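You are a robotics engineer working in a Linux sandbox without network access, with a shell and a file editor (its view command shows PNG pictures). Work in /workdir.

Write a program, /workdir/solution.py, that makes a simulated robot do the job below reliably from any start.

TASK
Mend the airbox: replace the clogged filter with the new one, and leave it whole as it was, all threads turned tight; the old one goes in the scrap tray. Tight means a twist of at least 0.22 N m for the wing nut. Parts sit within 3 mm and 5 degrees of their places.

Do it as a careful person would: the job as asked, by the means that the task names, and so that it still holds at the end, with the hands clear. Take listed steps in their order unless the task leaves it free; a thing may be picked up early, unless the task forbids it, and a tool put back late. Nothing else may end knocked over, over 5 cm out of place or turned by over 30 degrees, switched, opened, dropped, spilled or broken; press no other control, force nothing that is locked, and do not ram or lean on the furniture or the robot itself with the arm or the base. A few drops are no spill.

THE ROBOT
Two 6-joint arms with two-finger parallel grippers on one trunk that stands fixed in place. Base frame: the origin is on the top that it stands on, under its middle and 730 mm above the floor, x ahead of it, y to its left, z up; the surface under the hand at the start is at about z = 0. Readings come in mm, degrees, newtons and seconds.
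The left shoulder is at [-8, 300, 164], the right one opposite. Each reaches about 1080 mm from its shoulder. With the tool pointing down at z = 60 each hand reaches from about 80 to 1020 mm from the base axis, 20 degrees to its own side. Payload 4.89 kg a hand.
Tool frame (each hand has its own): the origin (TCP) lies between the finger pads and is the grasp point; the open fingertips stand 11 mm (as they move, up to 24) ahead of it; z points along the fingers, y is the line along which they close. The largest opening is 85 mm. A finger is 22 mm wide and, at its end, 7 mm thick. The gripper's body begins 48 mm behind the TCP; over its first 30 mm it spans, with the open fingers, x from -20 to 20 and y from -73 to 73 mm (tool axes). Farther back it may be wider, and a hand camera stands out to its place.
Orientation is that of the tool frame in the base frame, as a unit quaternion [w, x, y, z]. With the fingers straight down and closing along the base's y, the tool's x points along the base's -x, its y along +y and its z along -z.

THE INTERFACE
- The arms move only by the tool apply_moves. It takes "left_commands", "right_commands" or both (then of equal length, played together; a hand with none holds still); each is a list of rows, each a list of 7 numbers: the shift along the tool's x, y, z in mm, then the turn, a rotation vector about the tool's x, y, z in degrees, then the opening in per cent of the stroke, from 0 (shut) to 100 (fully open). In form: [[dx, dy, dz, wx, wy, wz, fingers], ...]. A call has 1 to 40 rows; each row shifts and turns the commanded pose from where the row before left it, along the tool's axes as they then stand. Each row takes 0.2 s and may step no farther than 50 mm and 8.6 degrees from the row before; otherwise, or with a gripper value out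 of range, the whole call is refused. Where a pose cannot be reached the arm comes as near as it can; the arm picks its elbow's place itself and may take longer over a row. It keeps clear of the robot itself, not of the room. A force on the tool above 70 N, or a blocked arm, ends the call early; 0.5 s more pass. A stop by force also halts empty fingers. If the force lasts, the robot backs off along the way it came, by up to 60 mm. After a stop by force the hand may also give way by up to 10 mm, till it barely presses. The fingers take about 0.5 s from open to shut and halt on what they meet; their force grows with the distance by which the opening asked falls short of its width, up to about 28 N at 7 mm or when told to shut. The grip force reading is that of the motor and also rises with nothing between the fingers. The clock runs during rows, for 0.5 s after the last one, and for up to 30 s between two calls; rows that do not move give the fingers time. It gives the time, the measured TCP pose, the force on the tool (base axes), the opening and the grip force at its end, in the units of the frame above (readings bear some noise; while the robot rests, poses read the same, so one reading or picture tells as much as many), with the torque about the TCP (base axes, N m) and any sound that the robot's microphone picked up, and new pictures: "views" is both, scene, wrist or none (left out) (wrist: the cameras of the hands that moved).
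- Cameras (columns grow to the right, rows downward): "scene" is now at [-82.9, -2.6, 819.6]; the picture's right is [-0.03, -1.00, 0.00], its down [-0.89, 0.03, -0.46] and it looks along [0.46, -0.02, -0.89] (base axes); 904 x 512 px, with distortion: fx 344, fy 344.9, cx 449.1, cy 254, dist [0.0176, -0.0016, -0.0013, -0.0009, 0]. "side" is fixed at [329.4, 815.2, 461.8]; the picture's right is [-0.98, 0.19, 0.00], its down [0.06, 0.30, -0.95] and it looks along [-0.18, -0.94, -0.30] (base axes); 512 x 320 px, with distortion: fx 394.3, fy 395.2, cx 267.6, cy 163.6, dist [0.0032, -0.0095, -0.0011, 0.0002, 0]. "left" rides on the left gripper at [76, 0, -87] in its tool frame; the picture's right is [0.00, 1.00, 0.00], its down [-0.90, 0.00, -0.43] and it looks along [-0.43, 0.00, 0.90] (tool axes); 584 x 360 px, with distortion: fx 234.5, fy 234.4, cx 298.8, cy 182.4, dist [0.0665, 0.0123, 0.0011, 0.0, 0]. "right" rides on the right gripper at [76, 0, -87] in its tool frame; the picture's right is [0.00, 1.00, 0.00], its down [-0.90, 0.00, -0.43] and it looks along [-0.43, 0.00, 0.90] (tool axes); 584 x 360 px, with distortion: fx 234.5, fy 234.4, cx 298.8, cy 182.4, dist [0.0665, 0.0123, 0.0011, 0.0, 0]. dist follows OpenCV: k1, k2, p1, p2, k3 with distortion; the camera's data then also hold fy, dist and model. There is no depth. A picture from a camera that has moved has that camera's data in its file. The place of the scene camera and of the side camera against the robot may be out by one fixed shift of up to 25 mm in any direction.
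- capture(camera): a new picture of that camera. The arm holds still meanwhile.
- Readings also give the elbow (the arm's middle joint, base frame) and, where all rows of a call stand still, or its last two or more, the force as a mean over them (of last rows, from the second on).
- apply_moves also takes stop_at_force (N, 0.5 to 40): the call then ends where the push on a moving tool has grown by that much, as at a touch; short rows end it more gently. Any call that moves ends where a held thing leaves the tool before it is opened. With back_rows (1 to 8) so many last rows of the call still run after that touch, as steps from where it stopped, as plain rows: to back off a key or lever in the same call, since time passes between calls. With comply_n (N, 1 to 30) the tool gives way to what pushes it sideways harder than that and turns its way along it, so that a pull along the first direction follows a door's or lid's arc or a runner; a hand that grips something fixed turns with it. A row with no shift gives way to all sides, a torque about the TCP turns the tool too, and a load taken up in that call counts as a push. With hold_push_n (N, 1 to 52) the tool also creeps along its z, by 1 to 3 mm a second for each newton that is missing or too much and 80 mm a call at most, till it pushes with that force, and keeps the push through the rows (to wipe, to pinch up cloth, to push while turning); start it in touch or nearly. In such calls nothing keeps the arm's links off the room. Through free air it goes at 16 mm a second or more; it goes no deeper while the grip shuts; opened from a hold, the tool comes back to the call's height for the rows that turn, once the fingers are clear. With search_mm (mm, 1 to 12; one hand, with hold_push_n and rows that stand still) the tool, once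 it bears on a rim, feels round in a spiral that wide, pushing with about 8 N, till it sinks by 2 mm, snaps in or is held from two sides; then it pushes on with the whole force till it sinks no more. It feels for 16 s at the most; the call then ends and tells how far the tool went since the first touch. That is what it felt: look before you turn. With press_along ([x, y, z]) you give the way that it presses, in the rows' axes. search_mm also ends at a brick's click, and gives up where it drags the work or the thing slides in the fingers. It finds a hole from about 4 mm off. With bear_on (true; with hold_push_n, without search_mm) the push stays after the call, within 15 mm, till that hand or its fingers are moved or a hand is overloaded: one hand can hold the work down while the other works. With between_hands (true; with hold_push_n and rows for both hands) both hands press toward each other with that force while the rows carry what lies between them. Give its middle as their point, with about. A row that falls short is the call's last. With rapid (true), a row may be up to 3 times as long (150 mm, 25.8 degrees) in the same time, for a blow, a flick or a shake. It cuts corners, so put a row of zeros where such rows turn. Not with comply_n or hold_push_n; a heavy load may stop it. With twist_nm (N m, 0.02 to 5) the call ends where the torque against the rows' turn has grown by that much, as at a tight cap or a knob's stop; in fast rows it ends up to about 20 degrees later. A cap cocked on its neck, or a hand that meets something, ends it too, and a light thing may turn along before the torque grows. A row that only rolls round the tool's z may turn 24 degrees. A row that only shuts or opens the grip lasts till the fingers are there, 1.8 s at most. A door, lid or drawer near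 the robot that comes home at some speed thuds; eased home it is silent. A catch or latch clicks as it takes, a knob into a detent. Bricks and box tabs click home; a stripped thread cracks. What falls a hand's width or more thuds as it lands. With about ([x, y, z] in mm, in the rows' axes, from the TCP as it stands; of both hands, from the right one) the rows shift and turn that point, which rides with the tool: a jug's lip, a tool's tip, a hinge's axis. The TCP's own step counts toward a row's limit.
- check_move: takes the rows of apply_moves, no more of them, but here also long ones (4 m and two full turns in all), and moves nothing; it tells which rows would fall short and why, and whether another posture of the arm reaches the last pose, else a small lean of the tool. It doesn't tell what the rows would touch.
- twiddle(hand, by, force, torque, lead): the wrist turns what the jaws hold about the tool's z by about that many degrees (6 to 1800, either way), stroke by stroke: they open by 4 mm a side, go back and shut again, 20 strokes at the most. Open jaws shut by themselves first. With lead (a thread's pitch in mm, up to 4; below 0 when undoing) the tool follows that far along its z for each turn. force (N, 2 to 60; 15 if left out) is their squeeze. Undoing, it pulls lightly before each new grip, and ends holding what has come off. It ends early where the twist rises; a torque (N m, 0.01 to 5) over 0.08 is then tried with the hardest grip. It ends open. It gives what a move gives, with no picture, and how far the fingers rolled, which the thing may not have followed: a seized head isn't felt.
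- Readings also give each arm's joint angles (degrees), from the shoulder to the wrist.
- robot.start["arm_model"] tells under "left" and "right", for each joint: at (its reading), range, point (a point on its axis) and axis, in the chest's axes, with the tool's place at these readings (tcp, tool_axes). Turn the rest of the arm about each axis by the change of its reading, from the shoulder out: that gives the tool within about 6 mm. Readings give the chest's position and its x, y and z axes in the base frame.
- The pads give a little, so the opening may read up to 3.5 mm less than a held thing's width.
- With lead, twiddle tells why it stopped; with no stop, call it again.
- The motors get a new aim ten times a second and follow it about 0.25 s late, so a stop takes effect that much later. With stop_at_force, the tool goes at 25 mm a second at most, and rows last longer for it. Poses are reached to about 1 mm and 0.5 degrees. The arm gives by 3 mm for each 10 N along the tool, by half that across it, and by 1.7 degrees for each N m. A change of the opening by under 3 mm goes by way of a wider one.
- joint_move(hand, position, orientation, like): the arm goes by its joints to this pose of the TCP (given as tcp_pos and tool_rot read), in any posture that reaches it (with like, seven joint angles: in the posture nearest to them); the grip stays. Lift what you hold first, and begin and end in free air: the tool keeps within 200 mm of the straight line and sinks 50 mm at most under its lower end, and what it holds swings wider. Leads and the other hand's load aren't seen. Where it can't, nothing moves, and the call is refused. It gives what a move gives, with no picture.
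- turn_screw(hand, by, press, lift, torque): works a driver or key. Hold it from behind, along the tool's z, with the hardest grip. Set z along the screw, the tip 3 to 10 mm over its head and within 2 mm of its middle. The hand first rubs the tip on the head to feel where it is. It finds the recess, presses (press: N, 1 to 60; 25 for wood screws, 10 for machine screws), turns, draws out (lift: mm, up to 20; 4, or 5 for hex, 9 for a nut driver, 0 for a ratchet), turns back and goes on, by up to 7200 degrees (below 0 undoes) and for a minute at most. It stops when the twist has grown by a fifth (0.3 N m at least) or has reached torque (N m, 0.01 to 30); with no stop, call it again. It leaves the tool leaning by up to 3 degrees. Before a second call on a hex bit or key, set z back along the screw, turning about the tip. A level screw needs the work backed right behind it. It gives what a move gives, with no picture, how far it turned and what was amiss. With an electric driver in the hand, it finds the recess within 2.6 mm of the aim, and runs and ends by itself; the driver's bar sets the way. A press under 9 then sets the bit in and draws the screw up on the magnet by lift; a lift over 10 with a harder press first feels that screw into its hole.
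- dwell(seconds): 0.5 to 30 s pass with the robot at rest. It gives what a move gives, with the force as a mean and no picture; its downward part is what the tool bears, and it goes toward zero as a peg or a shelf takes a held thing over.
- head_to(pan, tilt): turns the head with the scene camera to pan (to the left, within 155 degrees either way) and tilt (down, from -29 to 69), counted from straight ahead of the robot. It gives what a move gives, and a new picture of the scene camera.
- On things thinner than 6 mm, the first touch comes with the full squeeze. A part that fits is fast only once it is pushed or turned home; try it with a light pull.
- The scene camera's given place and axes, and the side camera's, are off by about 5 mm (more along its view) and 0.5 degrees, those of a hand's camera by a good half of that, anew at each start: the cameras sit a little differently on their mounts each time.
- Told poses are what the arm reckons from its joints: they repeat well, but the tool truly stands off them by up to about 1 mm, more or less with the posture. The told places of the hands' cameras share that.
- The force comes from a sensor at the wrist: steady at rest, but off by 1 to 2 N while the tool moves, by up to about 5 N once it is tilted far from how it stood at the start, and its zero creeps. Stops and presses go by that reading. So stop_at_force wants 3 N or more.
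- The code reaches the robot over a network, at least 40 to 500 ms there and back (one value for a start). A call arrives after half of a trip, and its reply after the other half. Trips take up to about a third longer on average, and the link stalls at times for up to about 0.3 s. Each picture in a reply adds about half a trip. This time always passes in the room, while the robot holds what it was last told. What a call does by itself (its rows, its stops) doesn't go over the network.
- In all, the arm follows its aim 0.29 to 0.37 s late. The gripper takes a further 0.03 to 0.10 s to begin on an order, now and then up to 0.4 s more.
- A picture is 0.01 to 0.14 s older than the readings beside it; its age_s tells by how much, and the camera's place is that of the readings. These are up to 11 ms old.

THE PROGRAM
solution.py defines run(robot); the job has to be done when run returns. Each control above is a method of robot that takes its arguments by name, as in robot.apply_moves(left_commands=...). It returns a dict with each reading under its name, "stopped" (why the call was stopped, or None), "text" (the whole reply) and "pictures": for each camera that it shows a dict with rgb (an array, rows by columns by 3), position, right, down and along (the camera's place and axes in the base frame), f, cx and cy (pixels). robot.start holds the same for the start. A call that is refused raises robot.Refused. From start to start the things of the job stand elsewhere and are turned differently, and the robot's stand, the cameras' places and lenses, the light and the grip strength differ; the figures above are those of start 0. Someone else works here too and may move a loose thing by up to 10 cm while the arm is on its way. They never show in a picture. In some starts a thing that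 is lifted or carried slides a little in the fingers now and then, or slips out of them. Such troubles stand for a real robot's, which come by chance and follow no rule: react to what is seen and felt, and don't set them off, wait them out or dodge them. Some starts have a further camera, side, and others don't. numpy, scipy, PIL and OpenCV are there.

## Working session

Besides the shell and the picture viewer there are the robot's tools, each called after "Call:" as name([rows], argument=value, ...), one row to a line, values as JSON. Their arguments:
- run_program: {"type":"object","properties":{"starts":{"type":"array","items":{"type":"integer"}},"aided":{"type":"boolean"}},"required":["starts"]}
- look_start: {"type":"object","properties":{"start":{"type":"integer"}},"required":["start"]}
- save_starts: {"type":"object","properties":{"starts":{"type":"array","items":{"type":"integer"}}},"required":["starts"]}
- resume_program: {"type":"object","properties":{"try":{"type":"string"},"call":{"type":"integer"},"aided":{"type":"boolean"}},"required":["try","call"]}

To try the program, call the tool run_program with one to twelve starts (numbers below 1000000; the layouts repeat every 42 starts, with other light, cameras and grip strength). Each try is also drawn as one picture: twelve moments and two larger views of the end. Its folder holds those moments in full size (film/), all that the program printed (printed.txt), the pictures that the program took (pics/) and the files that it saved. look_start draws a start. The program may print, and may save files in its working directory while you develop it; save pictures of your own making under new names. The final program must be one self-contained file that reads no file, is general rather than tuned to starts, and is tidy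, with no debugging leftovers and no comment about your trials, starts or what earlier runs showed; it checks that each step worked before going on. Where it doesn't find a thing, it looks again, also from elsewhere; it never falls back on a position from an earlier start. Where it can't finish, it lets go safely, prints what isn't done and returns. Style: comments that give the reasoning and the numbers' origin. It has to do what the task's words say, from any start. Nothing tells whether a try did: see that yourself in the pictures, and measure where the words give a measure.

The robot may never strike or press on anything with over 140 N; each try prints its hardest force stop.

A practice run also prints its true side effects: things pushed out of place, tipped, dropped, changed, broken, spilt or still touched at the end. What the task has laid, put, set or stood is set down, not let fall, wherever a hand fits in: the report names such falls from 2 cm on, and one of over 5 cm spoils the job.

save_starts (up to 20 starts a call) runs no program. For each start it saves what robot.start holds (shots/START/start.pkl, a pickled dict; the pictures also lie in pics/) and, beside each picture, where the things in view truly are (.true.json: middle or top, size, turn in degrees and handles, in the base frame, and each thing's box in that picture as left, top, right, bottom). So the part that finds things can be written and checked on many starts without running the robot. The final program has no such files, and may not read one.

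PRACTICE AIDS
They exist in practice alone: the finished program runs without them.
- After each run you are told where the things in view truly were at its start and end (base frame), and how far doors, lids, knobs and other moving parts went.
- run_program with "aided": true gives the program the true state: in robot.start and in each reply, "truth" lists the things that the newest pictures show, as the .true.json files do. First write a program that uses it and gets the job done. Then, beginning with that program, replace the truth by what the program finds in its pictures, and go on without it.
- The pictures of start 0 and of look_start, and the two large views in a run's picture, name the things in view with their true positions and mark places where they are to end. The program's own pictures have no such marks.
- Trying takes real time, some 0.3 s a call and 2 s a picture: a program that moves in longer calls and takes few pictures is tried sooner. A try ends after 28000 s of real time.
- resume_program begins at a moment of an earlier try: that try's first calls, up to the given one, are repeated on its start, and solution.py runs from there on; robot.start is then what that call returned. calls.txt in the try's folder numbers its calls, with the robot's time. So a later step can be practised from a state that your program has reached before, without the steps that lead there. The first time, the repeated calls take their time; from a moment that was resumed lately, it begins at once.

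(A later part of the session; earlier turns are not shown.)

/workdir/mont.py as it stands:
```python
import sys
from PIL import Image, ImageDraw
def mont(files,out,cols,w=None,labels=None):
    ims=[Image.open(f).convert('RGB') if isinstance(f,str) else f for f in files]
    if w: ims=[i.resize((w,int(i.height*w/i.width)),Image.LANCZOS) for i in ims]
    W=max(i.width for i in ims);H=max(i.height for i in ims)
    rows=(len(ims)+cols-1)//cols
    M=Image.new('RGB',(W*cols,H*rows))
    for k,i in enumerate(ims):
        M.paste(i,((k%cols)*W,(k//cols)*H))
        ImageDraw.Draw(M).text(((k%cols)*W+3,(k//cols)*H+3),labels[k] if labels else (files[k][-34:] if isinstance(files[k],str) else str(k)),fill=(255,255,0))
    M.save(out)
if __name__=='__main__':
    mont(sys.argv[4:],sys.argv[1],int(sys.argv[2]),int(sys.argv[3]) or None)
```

View /workdir/v/a.png

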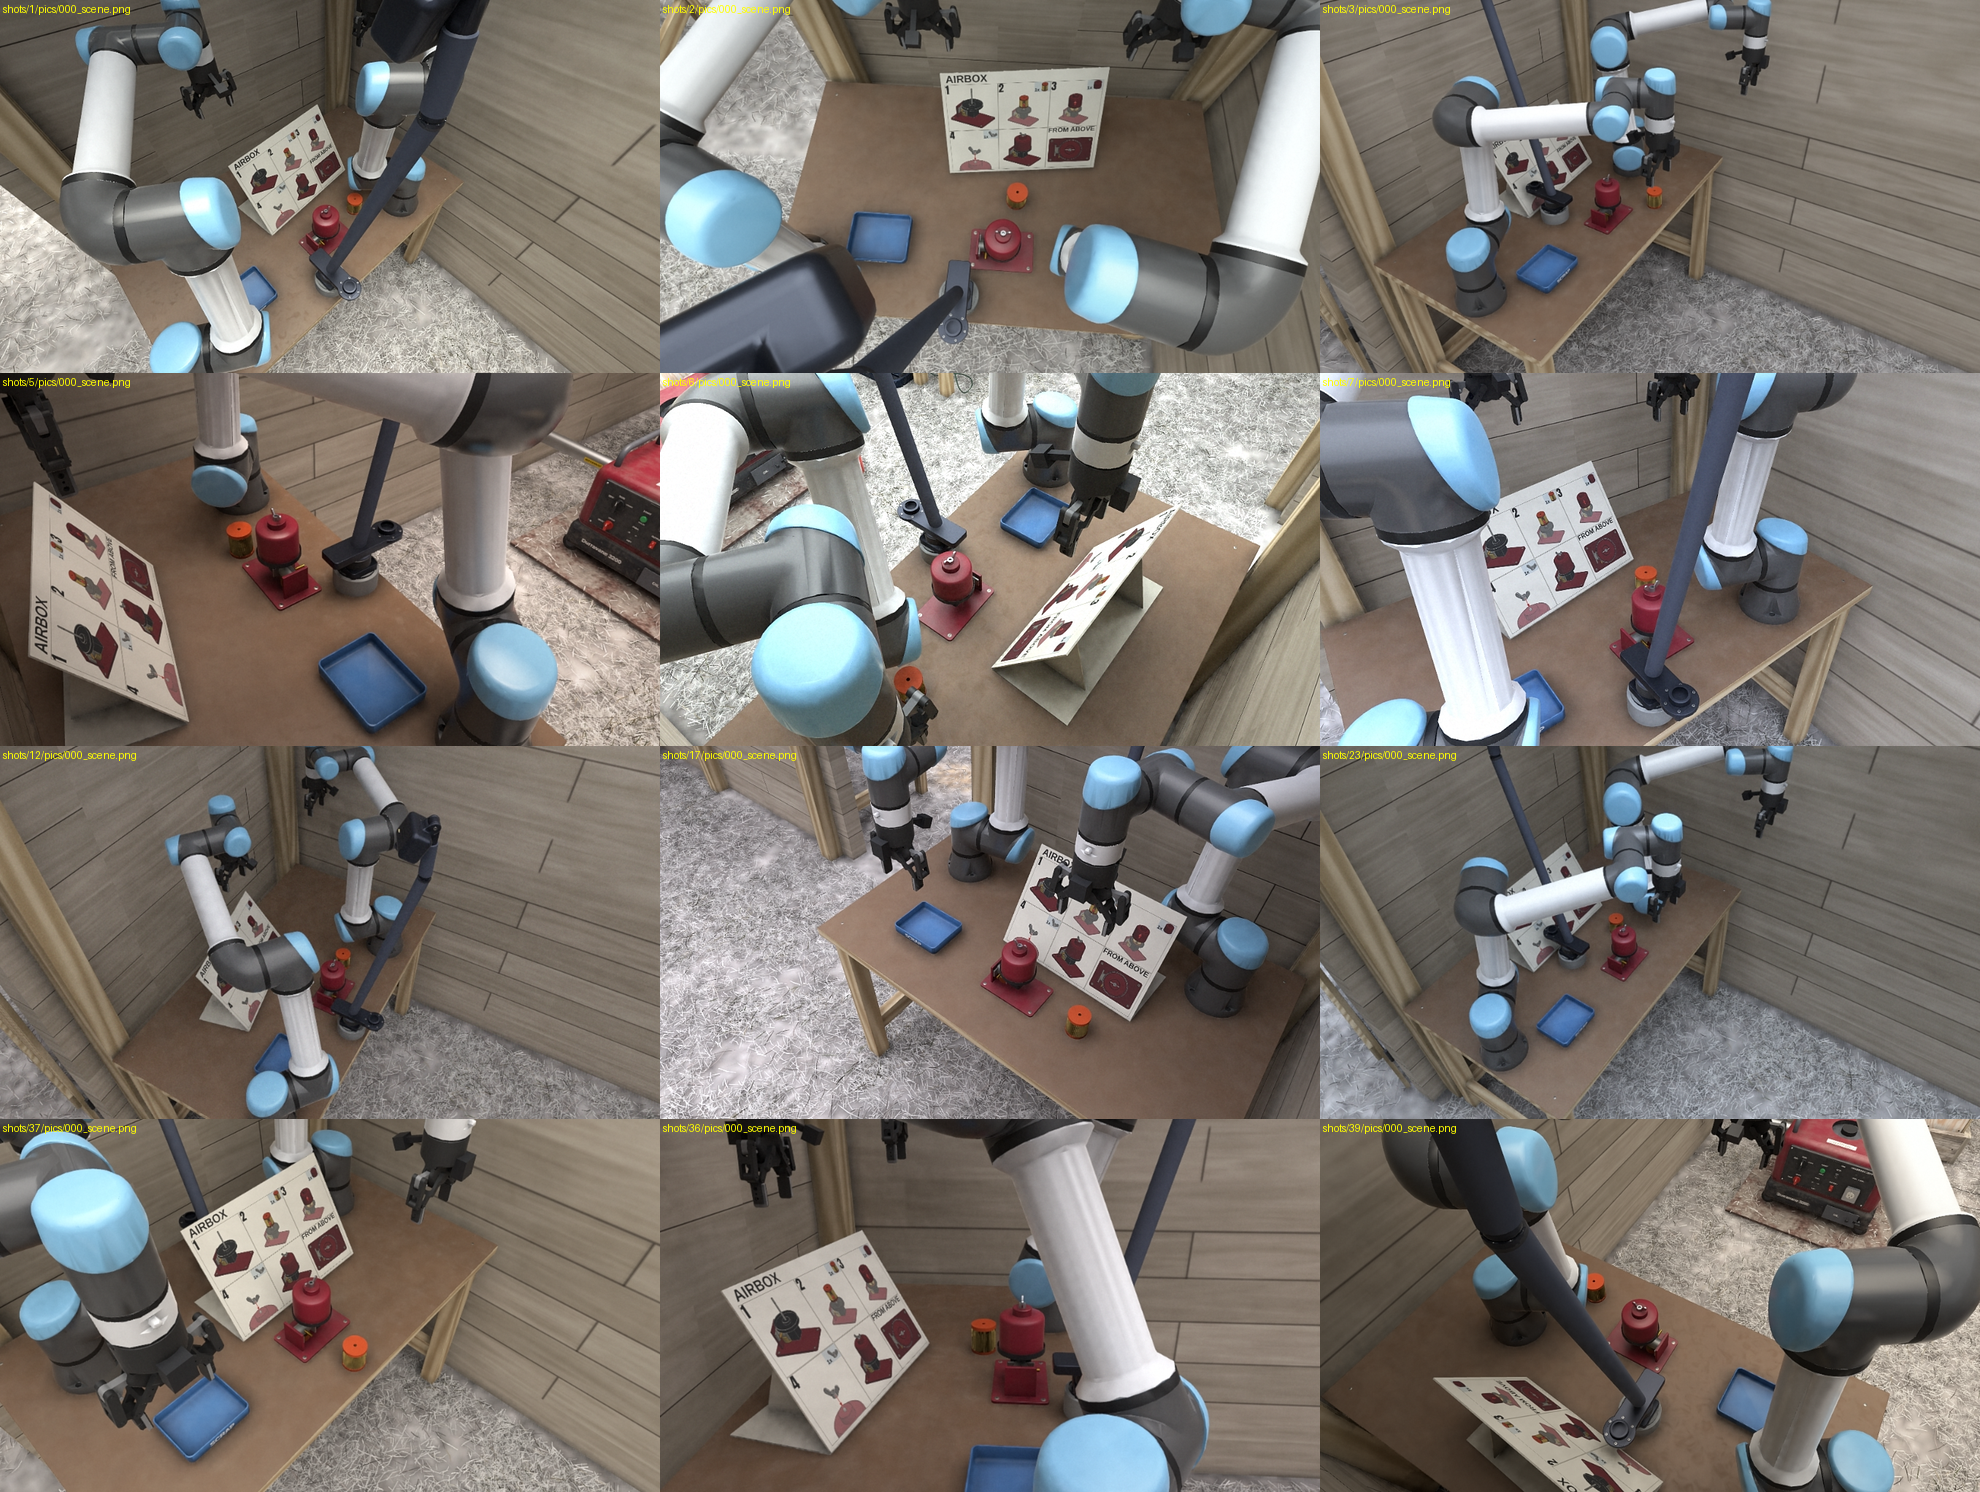

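```bash
cd /workdir; cat > crop.py <<'E'
import json
from PIL import Image
from mont import mont
ims=[];lab=[]
for s in [5,6,36,37,39,2,40,45,38,10,20,28]:
    t=json.load(open(f'shots/{s}/pics/000_scene.true.json'))['things']
    b=[x for x in t if x['name']=='airbox cover'][0]['box']
    im=Image.open(f'shots/{s}/pics/000_scene.png')
    cx,cy=(b[0]+b[2])/2,(b[1]+b[3])/2+10;r=(b[2]-b[0])*1.3
    ims.append(im.crop((int(cx-r),int(cy-r),int(cx+r),int(cy+r))).resize((480,480),Image.BICUBIC));lab.append(str(s))
mont(ims,'v/a.png',4,None,lab)
ims=[];lab=[]
for s in [2,36]:
    t=json.load(open(f'shots/{s}/pics/000_scene.true.json'))['things']
    b=[x for x in t if x['name']=='leaflet'][0]['box']
    im=Image.open(f'shots/{s}/pics/000_scene.png')
    ims.append(im.crop(b));lab.append(str(s))
mont(ims,'v/b.png',2,950,lab)
E
python3 crop.py
```

```text
(no output)
```

View /workdir/v/a.png

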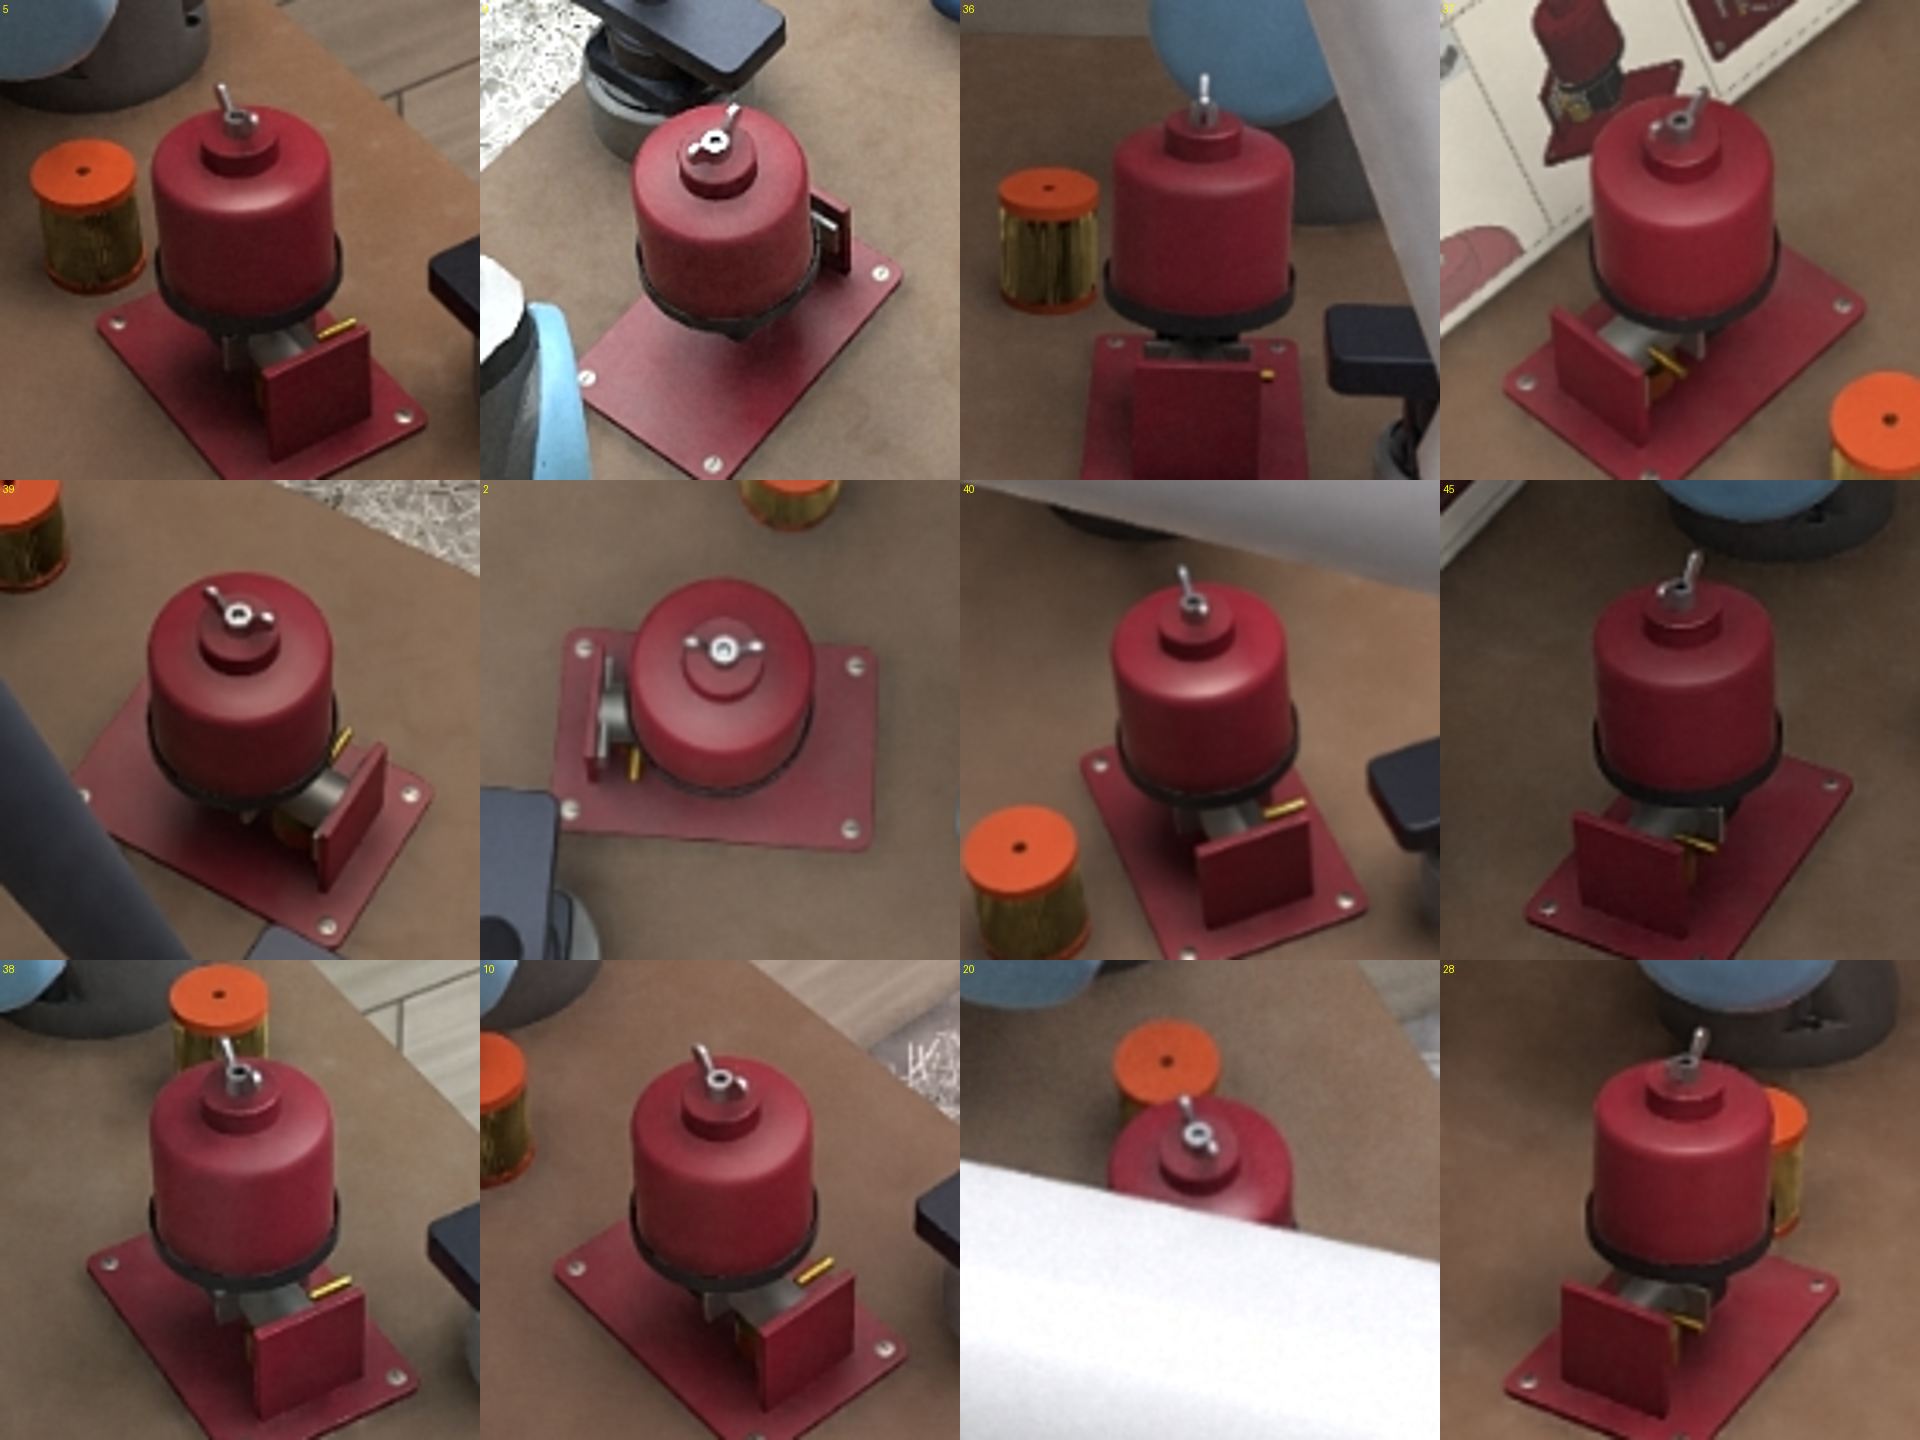

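View /workdir/v/b.png

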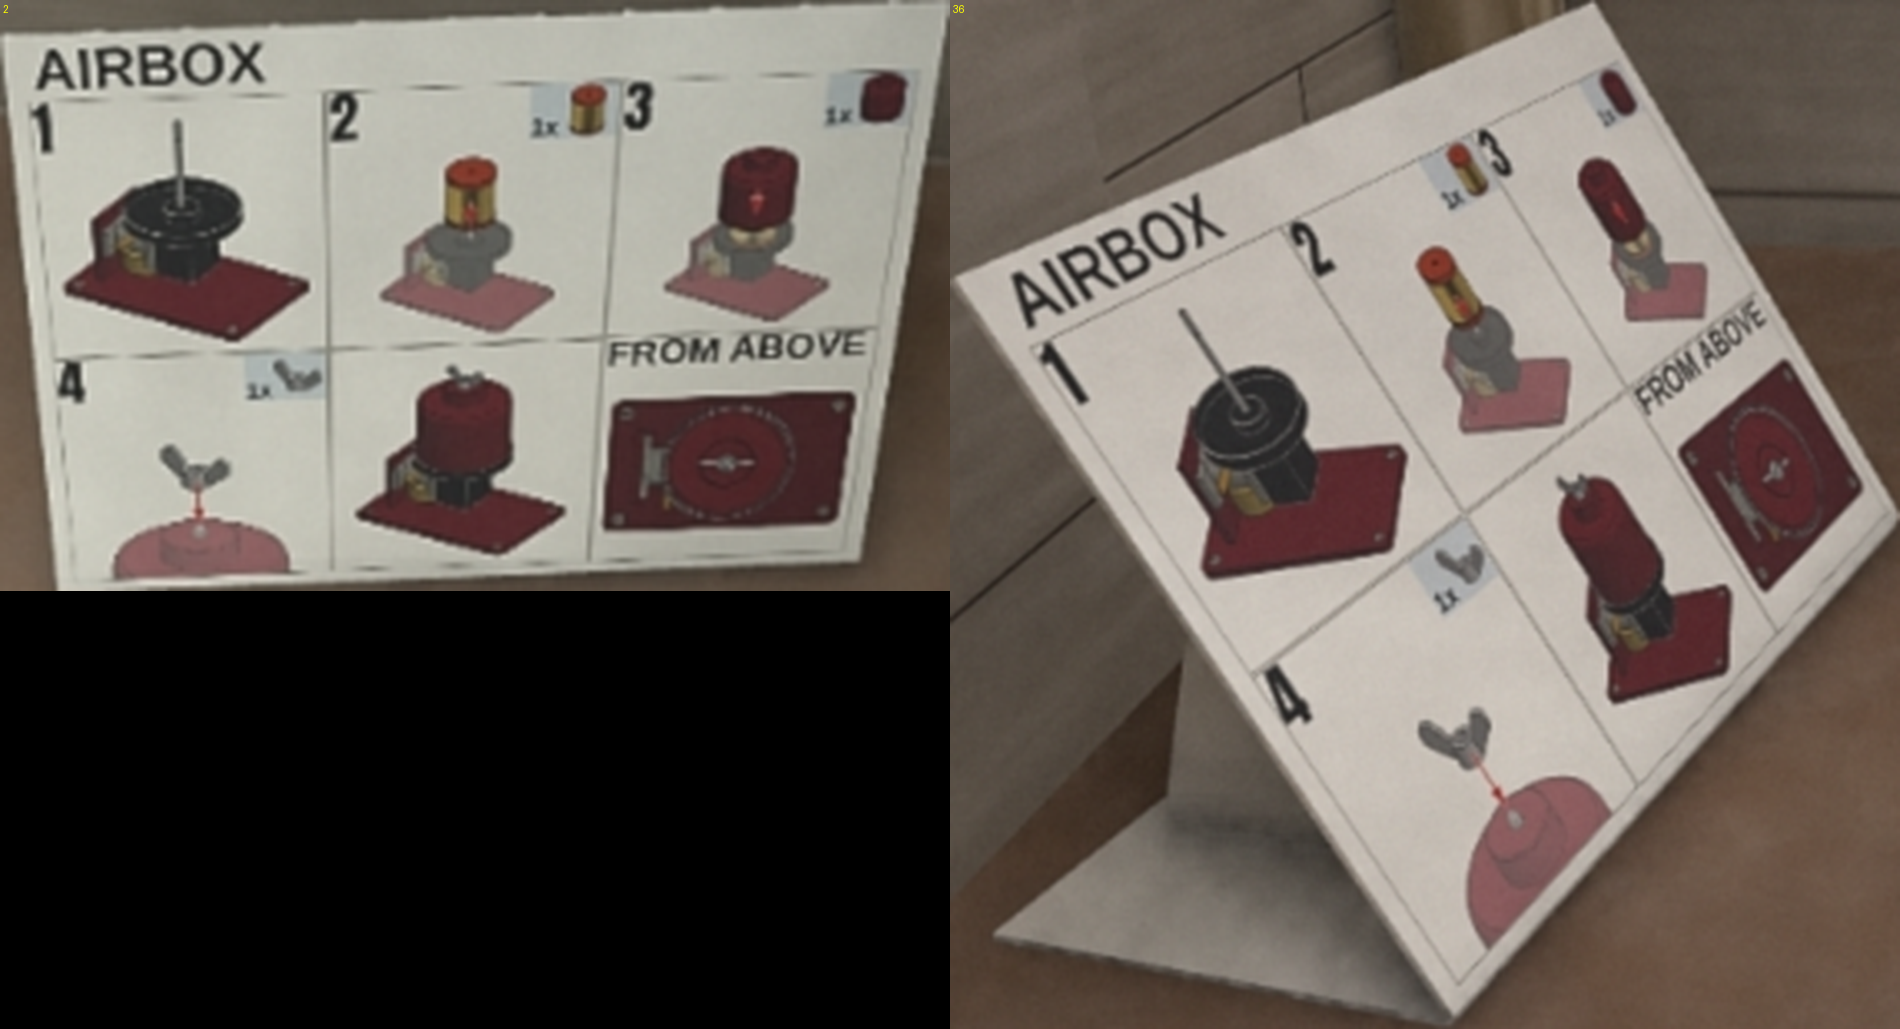

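```bash
cd /workdir; cat > cams.py <<'E'
import pickle,numpy as np
from scipy.spatial.transform import Rotation as Ro
np.set_printoptions(precision=2,suppress=True,linewidth=200)
for s in range(0,46,2):
    d=pickle.load(open(f'shots/{s}/start.pkl','rb'))
    o=f'{s:2d}'
    for c in ['scene','side','left','right']:
        p=d['pictures'].get(c)
        if p is None: continue
        if c!='right': o+=f" {c[:2]} {p['rgb'].shape[1]}x{p['rgb'].shape[0]} f{p['f']:.0f} {p['model'][:3]} k{p['dist'][0]:.2f}"
        if c in('left','right'):
            q=d[c+'_tool_rot'];R=Ro.from_quat(q[1:]+q[:1]).as_matrix()
            o+=f" {np.round(R.T@(p['position']-d[c+'_tcp_pos']))} {(R.T@p['along'])[0]:.2f}"
    print(o)
E
python3 cams.py; python3 -c "import cv2,scipy,numpy;print(cv2.__version__,scipy.__version__,numpy.__version__)"
```

```text
 0 sc 904x512 f344 rad k0.02 si 512x320 f394 rad k0.00 le 584x360 f234 rad k0.07 [ 76.  -0. -86.] -0.43 [ 76.   0. -86.] -0.43
 2 sc 904x512 f551 rad k0.02 si 512x320 f390 rad k0.00 le 584x360 f234 rad k0.07 [ 77.  -0. -86.] -0.43 [ 76.  -0. -86.] -0.43
 4 sc 904x512 f411 rad k0.02 si 512x320 f413 rad k0.00 le 584x360 f234 rad k0.07 [ 76.   0. -86.] -0.43 [ 77.   0. -86.] -0.43
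 6 sc 904x512 f641 rad k0.02 si 512x320 f445 rad k0.00 le 584x360 f234 rad k0.07 [ 76.   0. -86.] -0.43 [ 76.  -0. -86.] -0.43
 8 sc 904x512 f424 rad k0.02 si 512x320 f445 rad k0.00 le 584x360 f234 rad k0.07 [ 77.   1. -86.] -0.43 [ 76.  -0. -86.] -0.43
10 sc 904x512 f640 rad k0.02 si 512x320 f376 rad k0.00 le 584x360 f234 rad k0.07 [ 76.   0. -86.] -0.43 [ 77.  -0. -86.] -0.43
12 sc 904x512 f685 rad k0.02 si 512x320 f366 rad k0.00 le 584x360 f234 rad k0.07 [ 76.   0. -86.] -0.43 [ 76.   0. -86.] -0.43
14 sc 904x512 f308 rad k0.02 si 512x320 f419 rad k0.00 le 584x360 f234 rad k0.07 [ 76.  -0. -86.] -0.43 [ 76.   0. -86.] -0.43
16 sc 904x512 f459 rad k0.02 si 512x320 f339 rad k0.00 le 584x360 f234 rad k0.07 [ 77.  -0. -86.] -0.43 [ 76.  -1. -86.] -0.43
18 sc 904x512 f363 rad k0.02 si 512x320 f445 rad k0.00 le 584x360 f234 rad k0.07 [ 77.  -0. -86.] -0.43 [ 76.   0. -86.] -0.43
20 sc 904x512 f578 rad k0.02 si 512x320 f367 rad k0.00 le 584x360 f234 rad k0.07 [ 76.  -0. -86.] -0.43 [ 76.  -0. -86.] -0.43
22 sc 904x512 f685 rad k0.02 si 512x320 f445 rad k0.00 le 584x360 f234 rad k0.07 [ 77.   0. -86.] -0.43 [ 76.  -1. -86.] -0.43
24 sc 904x512 f685 rad k0.02 si 512x320 f324 rad k0.00 le 584x360 f234 rad k0.07 [ 77.  -0. -86.] -0.43 [ 76.  -0. -86.] -0.43
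26 sc 904x512 f651 rad k0.02 si 512x320 f445 rad k0.00 le 584x360 f234 rad k0.07 [ 76.   0. -86.] -0.43 [ 77.  -0. -86.] -0.43
28 sc 904x512 f685 rad k0.02 si 512x320 f445 rad k0.00 le 584x360 f234 rad k0.07 [ 76.   0. -86.] -0.43 [ 77.   0. -86.] -0.43
30 sc 904x512 f568 rad k0.02 si 512x320 f387 rad k0.00 le 584x360 f234 rad k0.07 [ 76.   1. -86.] -0.43 [ 77.  -0. -86.] -0.43
32 sc 904x512 f685 rad k0.02 si 512x320 f409 rad k0.00 le 584x360 f234 rad k0.07 [ 77.   0. -86.] -0.43 [ 76.  -0. -87.] -0.43
34 sc 904x512 f685 rad k0.02 si 512x320 f274 rad k0.00 le 584x360 f234 rad k0.07 [ 76.  -0. -86.] -0.43 [ 77.   0. -86.] -0.43
36 sc 904x512 f685 rad k0.02 si 512x320 f445 rad k0.00 le 584x360 f234 rad k0.07 [ 77.   0. -86.] -0.43 [ 76.  -0. -86.] -0.43
38 sc 904x512 f598 rad k0.02 si 512x320 f414 rad k0.00 le 584x360 f234 rad k0.07 [ 76.  -1. -86.] -0.43 [ 76.   1. -86.] -0.43
40 sc 904x512 f625 rad k0.02 si 512x320 f435 rad k0.00 le 584x360 f234 rad k0.07 [ 76.  -0. -86.] -0.43 [ 77.   0. -86.] -0.43
42 sc 904x512 f685 rad k0.02 si 512x320 f434 rad k0.00 le 584x360 f234 rad k0.07 [ 77.  -0. -86.] -0.43 [ 76.   0. -86.] -0.43
44 sc 904x512 f685 rad k0.02 si 512x320 f428 rad k0.00 le 584x360 f234 rad k0.07 [ 77.   0. -87.] -0.43 [ 76.  -0. -86.] -0.43
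4.12.0 1.16.1 2.3.5
```

```bash
cd /workdir
cat > devlib.py <<'E'
import math, pickle, time
import numpy as np
import cv2
from scipy.spatial.transform import Rotation as Rot
np.set_printoptions(precision=2,suppress=True,linewidth=200)

def quat_R(q):
    return Rot.from_quat([q[1],q[2],q[3],q[0]]).as_matrix()
def down(yaw):
    """tool pointing down; tool x (camera side) points along heading yaw"""
    c,s=math.cos(math.radians(yaw)),math.sin(math.radians(yaw))
    return np.array([[c,s,0],[s,-c,0],[0,0,-1.]])
class Hand:
    def __init__(s,robot,side):
        s.robot=robot;s.side=side;s.last=robot.start;s.grip=100;s.log=[]
    @property
    def p(s): return np.array(s.last[s.side+'_tcp_pos'],float)
    @property
    def R(s): return quat_R(s.last[s.side+'_tool_rot'])
    @property
    def yaw(s): R=s.R; return math.degrees(math.atan2(R[1,0],R[0,0]))
    def show(s,tag=''):
        r=s.last;k=s.side
        print(tag,'t',r['t'],'p',s.p,'yaw %.1f'%s.yaw,'z',s.R[:,2],'F',r[k+'_wrist_force'],'M',r[k+'_moment'],'w',r[k+'_grip_width'],r[k+'_grip_force'],'q',r[k+'_joint angles'],'stop',r['stopped'])
    def rows(s,rows,**kw):
        s.last=s.robot.apply_moves(**{s.side+'_commands':[[float(v) for v in r] for r in rows]},**kw);return s.last
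    def go(s,p=None,yaw=None,grip=None,step=30,rstep=8,tail=0,**kw):
        if grip is not None: s.grip=grip
        p0,R0=s.p,s.R
        p=p0 if p is None else np.array(p,float)
        y0=s.yaw
        dy=0 if yaw is None else yaw-y0
        if kw.pop('wrap',True): dy=(dy+180)%360-180
        dy=kw.pop('by',dy)
        n=max(1,math.ceil(np.linalg.norm(p-p0)/step),math.ceil(abs(dy)/rstep))
        rows=[];pp,RR=p0,R0
        for i in range(1,n+1):
            pn=p0+(p-p0)*i/n;Rn=down(y0+dy*i/n)
            rows.append([*(RR.T@(pn-pp)),*Rot.from_matrix(RR.T@Rn).as_rotvec(degrees=True),s.grip]);pp,RR=pn,Rn
        rows+=[[0]*6+[s.grip]]*tail
        for i in range(0,len(rows),40): s.rows(rows[i:i+40],**kw)
        return s.last
    def snap(s,tag,cam=None):
        r=s.robot.capture(camera=cam or s.side)
        s.log.append((tag,r))
        pickle.dump(s.log,open('log.pkl','wb'))
        return r
E
cat > e1.py <<'E'
def run(robot):
    h=Hand(robot,'left')
    h.show('start')
    h.go([300,0,400]);h.show('a');print(h.last['text'])
    h.go([130,-100,330]);h.show('b')
    r=h.snap('hi');print(r['text']);print(r.keys())
    h.go([130,-100,220]);h.show('c')
    h.snap('y180')
    h.go(yaw=90);h.show('y90');h.snap('y90')
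    h.go(yaw=0);h.show('y0');h.snap('y0')
    h.go(yaw=-90);h.show('y-90');h.snap('y-90')
    h.snap('sc','scene')
E
cat devlib.py e1.py > solution.py
```

```text
(no output)
```

Call:
run_program(starts=[2], aided=true)

```text
start 2: the program ran to its end; ended at 17 s after 12 calls; force stops 0; side effects: none; picture: runs/004_start2/film.png
truly, at the start (base frame, mm): new filter middle [277.0, -133.0, 33.0], turned 151.0 degrees; airbox cover middle [130.0, -100.0, 121.0], turned -90.0 degrees; wing nut middle [130.0, -100.0, 174.0], turned -90.0 degrees; scrap tray top [140.0, 230.0, 4.0], turned -90.0 degrees; leaflet middle [468.0, -135.0, 133.0], turned -84.0 degrees
truly, at the end (base frame, mm): new filter middle [277.0, -133.0, 33.0], turned 151.0 degrees; airbox cover middle [130.0, -100.0, 121.0], turned -90.0 degrees; wing nut middle [130.0, -100.0, 174.0], turned -90.0 degrees; scrap tray top [140.0, 230.0, 4.0], turned -90.0 degrees; leaflet middle [468.0, -135.0, 133.0], turned -84.0 degrees; scrap tray middle [140.0, 230.0, 15.0], turned -90.0 degrees
start t 0.0 p [466.7  86.9 402.6] yaw 180.0 z [ 0.  0. -1.] F [0.0, 0.0, 0.0] M [0.0, 0.0, 0.0] w 85.3 0.1 q [24.5, 2.8, 0.0, 79.0, 81.7, 90.0, 24.5] stop None
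a t 2.1 p [300.3   0.5 399.9] yaw 180.0 z [ 0.  0. -1.] F [0.4, 0.1, 0.0] M [-0.03, 0.06, 0.0] w 85.3 0.0 q [44.2, -3.2, 0.0, 85.3, 82.1, 90.1, 44.2] stop None
t: 2.1
left_tcp_pos: [300.3, 0.5, 399.9]
left_tool_rot: [0.001, 0.0, 1.0, 0.001]
left_wrist_force: [0.4, 0.1, 0.0]
left_moment: [-0.03, 0.06, 0.0]
left_grip_width: 85.3
left_grip_force: 0.0
left_joint angles: [44.2, -3.2, 0.0, 85.3, 82.1, 90.1, 44.2]
left_elbow: [38.0, 431.0, 588.0]
right_tcp_pos: [423.0, -368.6, 453.3]
right_tool_rot: [0.001, -0.001, 1.0, 0.0]
right_wrist_force: [0.1, 0.1, -0.1]
right_moment: [-0.01, 0.02, -0.02]
right_grip_width: 85.3
right_grip_force: 0.0
right_joint angles: [-13.4, -17.8, 0.0, 89.0, 71.2, 90.0, -13.5]
right_elbow: [-65.0, -382.9, 569.0]
left joints allow a turn about the tool's z of: [220.0, -130.0]
chest position: [-0.0, 0.2, 164.1]
chest axes: [[1.0, 0.0, 0.0], [0.0, 1.0, 0.0], [0.0, 0.0, 1.0]]
b t 4.3 p [ 129.6 -101.5  330.3] yaw 180.0 z [ 0.  0. -1.] F [0.1, 0.0, 0.3] M [0.0, 0.04, 0.01] w 85.3 0.3 q [67.7, 2.4, 0.0, 89.9, 92.2, 90.1, 67.7] stop None
taken
dict_keys(['stopped', 'text', 'taken', 'truth', 'pictures'])
c t 6.2 p [130.1 -99.6 220.6] yaw 180.0 z [-0.   -0.01 -1.  ] F [-0.1, 0.1, -0.1] M [-0.02, -0.01, 0.01] w 85.3 0.2 q [67.4, 4.6, 0.0, 104.1, 109.0, 89.6, 67.4] stop None
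y90 t 9.7 p [129.6 -99.8 219.9] yaw 89.8 z [-0.  0. -1.] F [0.0, 0.3, 0.1] M [-0.05, 0.01, 0.02] w 85.3 0.0 q [67.5, 5.0, 0.0, 103.6, 108.3, 90.0, -22.5] stop None
y0 t 13.2 p [129.5 -99.8 220. ] yaw 0.1 z [-0. -0. -1.] F [0.2, -0.1, 0.1] M [0.01, 0.03, 0.01] w 85.3 0.0 q [67.5, 4.7, 0.0, 104.0, 108.8, 89.8, -112.5] stop None
y-90 t 16.1 p [128.7 -99.6 219.7] yaw -63.3 z [ 0.01  0.01 -1.  ] F [-0.1, 0.0, -0.1] M [0.0, -0.01, 0.01] w 85.3 0.1 q [67.9, 5.0, 0.0, 103.6, 108.3, 90.5, -175.5] stop None
```

```bash
cd /workdir; ls -R runs/004_start2 | head -50; cat runs/004_start2/calls.txt; python3 mont.py v/a.png 3 660 runs/004_start2/pics/*.png
```

```text
runs/004_start2:
calls.txt
film
film.png
log.pkl
pics
printed.txt
solution.py

runs/004_start2/film:
00_0s.png
01_0s.png
02_6s.png
03_6s.png
04_6s.png
05_13s.png
06_13s.png
07_17s.png
08_17s.png
09_17s.png
10_17s.png
11_17s.png

runs/004_start2/pics:
000_left.json
000_left.png
000_right.json
000_right.png
000_scene.json
000_scene.png
000_side.json
000_side.png
003_left.json
003_left.png
006_left.json
006_left.png
008_left.json
008_left.png
011_left.json
011_left.png
013_left.json
013_left.png
014_scene.json
014_scene.png
1 2.1 s apply_moves
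2 4.3 s apply_moves
3 4.5 s capture
4 6.2 s apply_moves
5 6.4 s capture
6 9.7 s apply_moves
7 9.9 s capture
8 13.2 s apply_moves
9 13.4 s capture
10 16.1 s apply_moves
11 16.2 s capture
12 16.6 s capture
```

View /workdir/v/a.png

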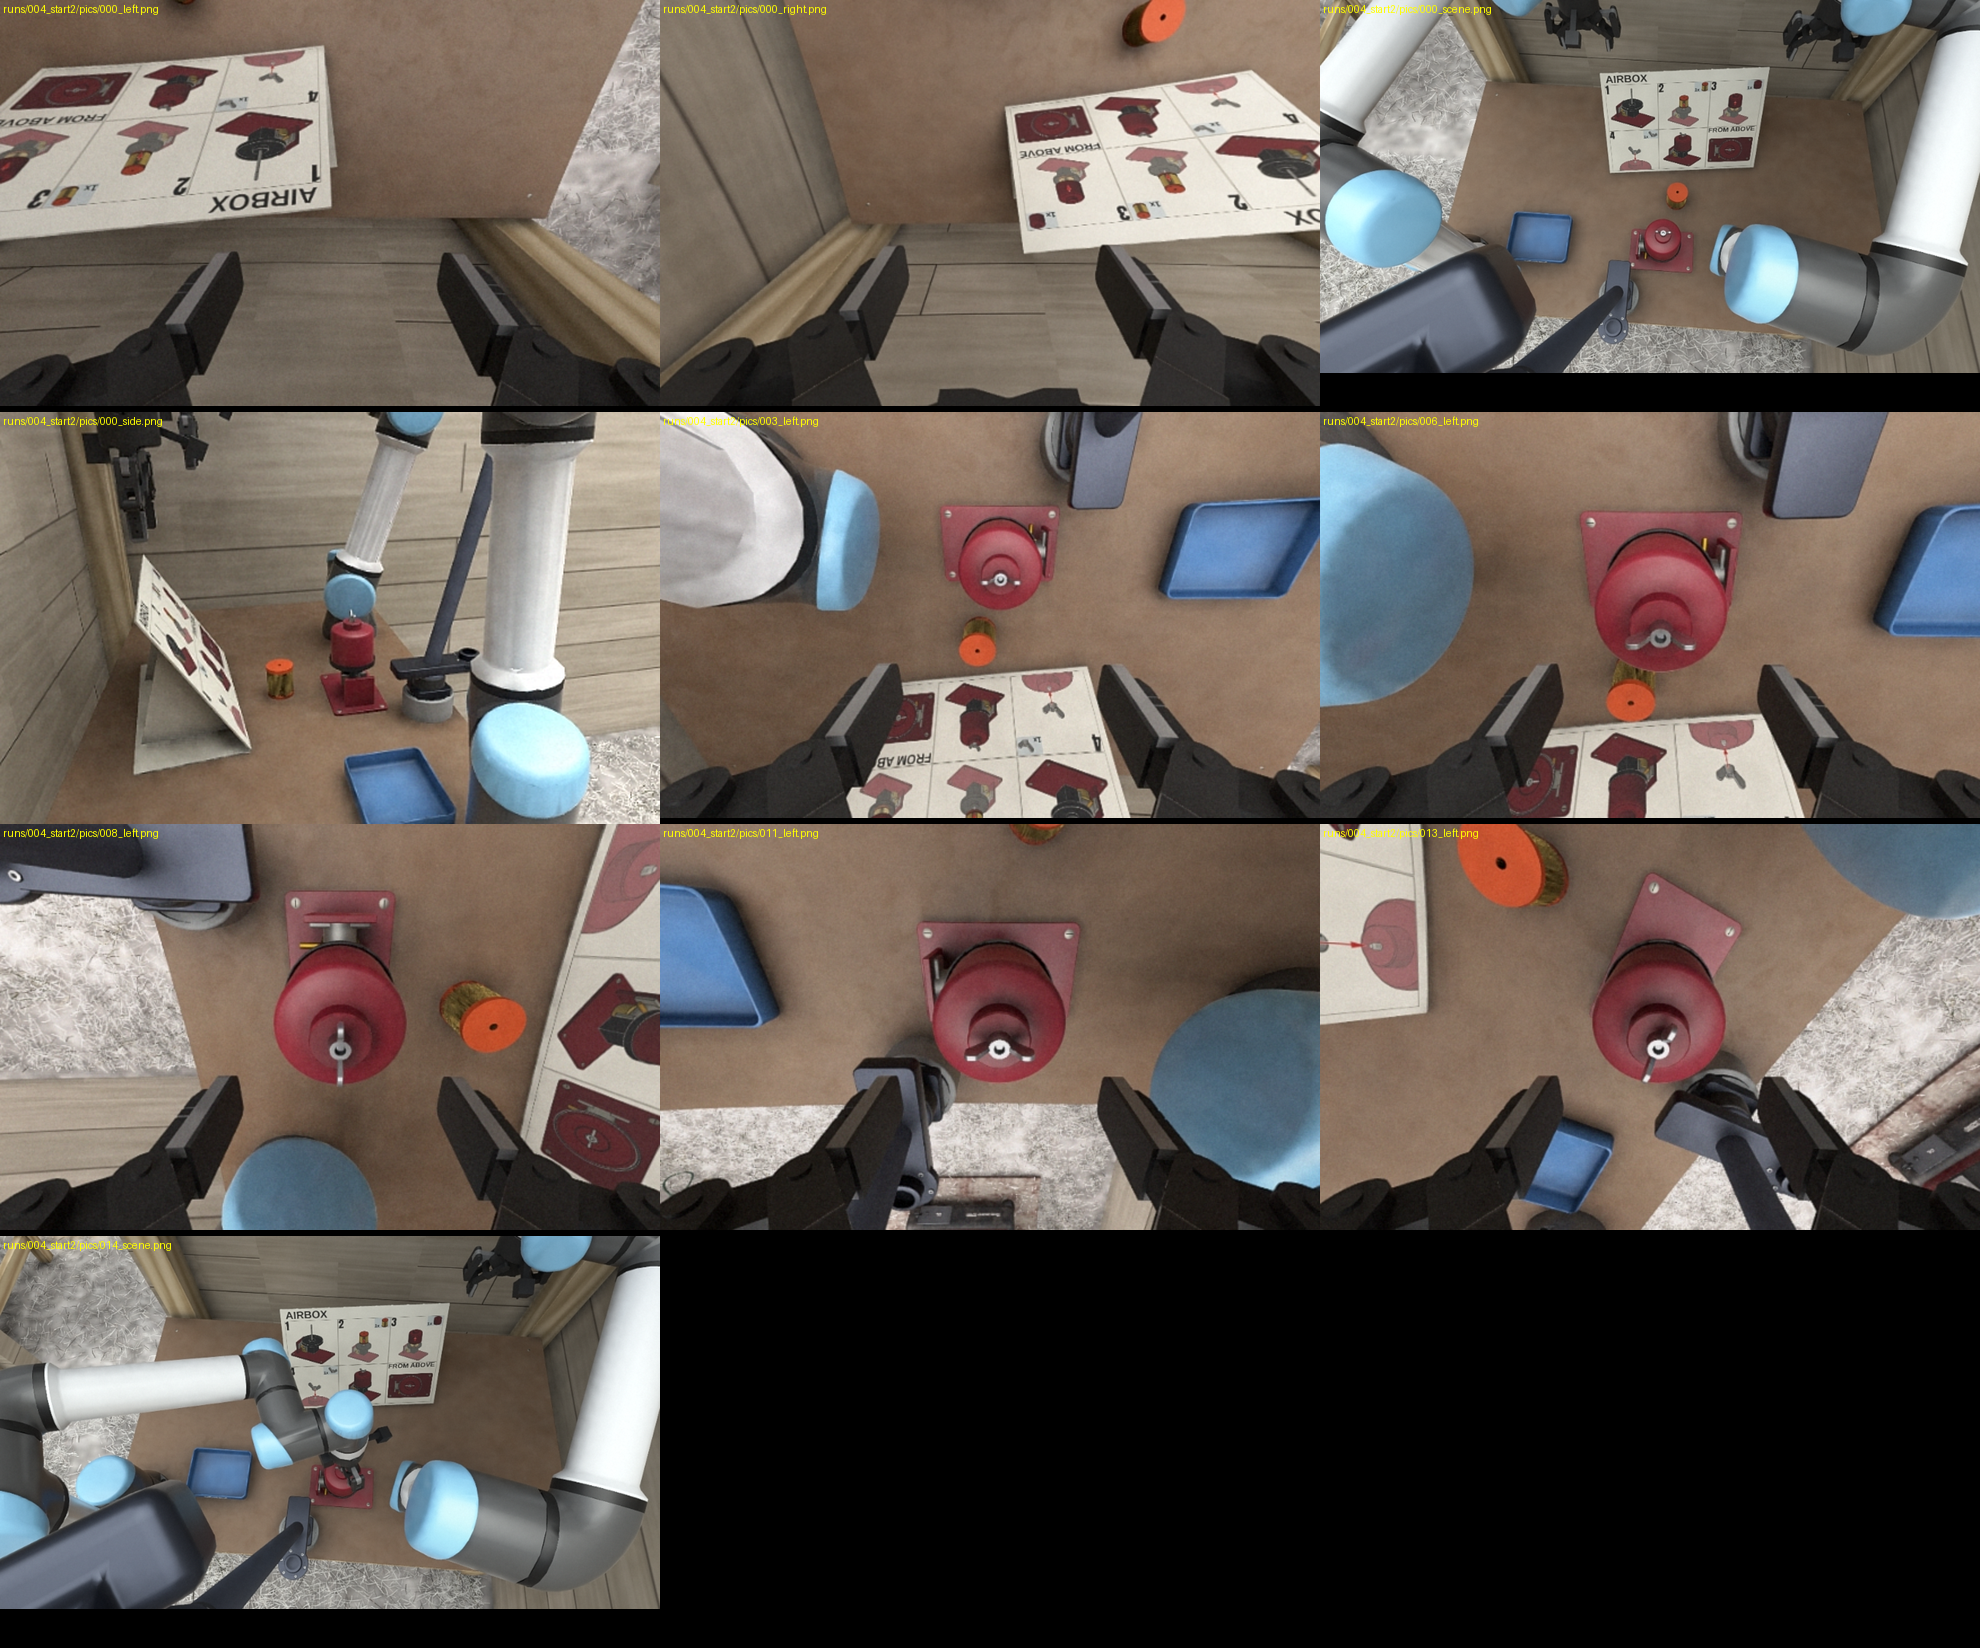

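```bash
cd /workdir; cat > e2.py <<'E'
def run(robot):
    h=Hand(robot,'left')
    h.go([300,0,400])
    h.go([130,-100,330],yaw=90)
    h.go([130,-100,220],grip=50);h.show('c')
    h.go([130,-100,191],step=10);h.show('d');h.snap('a')
    h.go([130,-100,191],step=10);h.show('d')
    h.go(grip=0,tail=3);h.show('shut');h.snap('b');h.snap('b','side')
    h.last=robot.twiddle(hand='left',by=-360,lead=-1,force=30);h.show('tw');print(h.last['text'][-600:]);print(h.last.keys());print(h.last.get('truth'))
    r=h.snap('c');print(r['truth'])
E
cat devlib.py e2.py > solution.py
```

```text
(no output)
```

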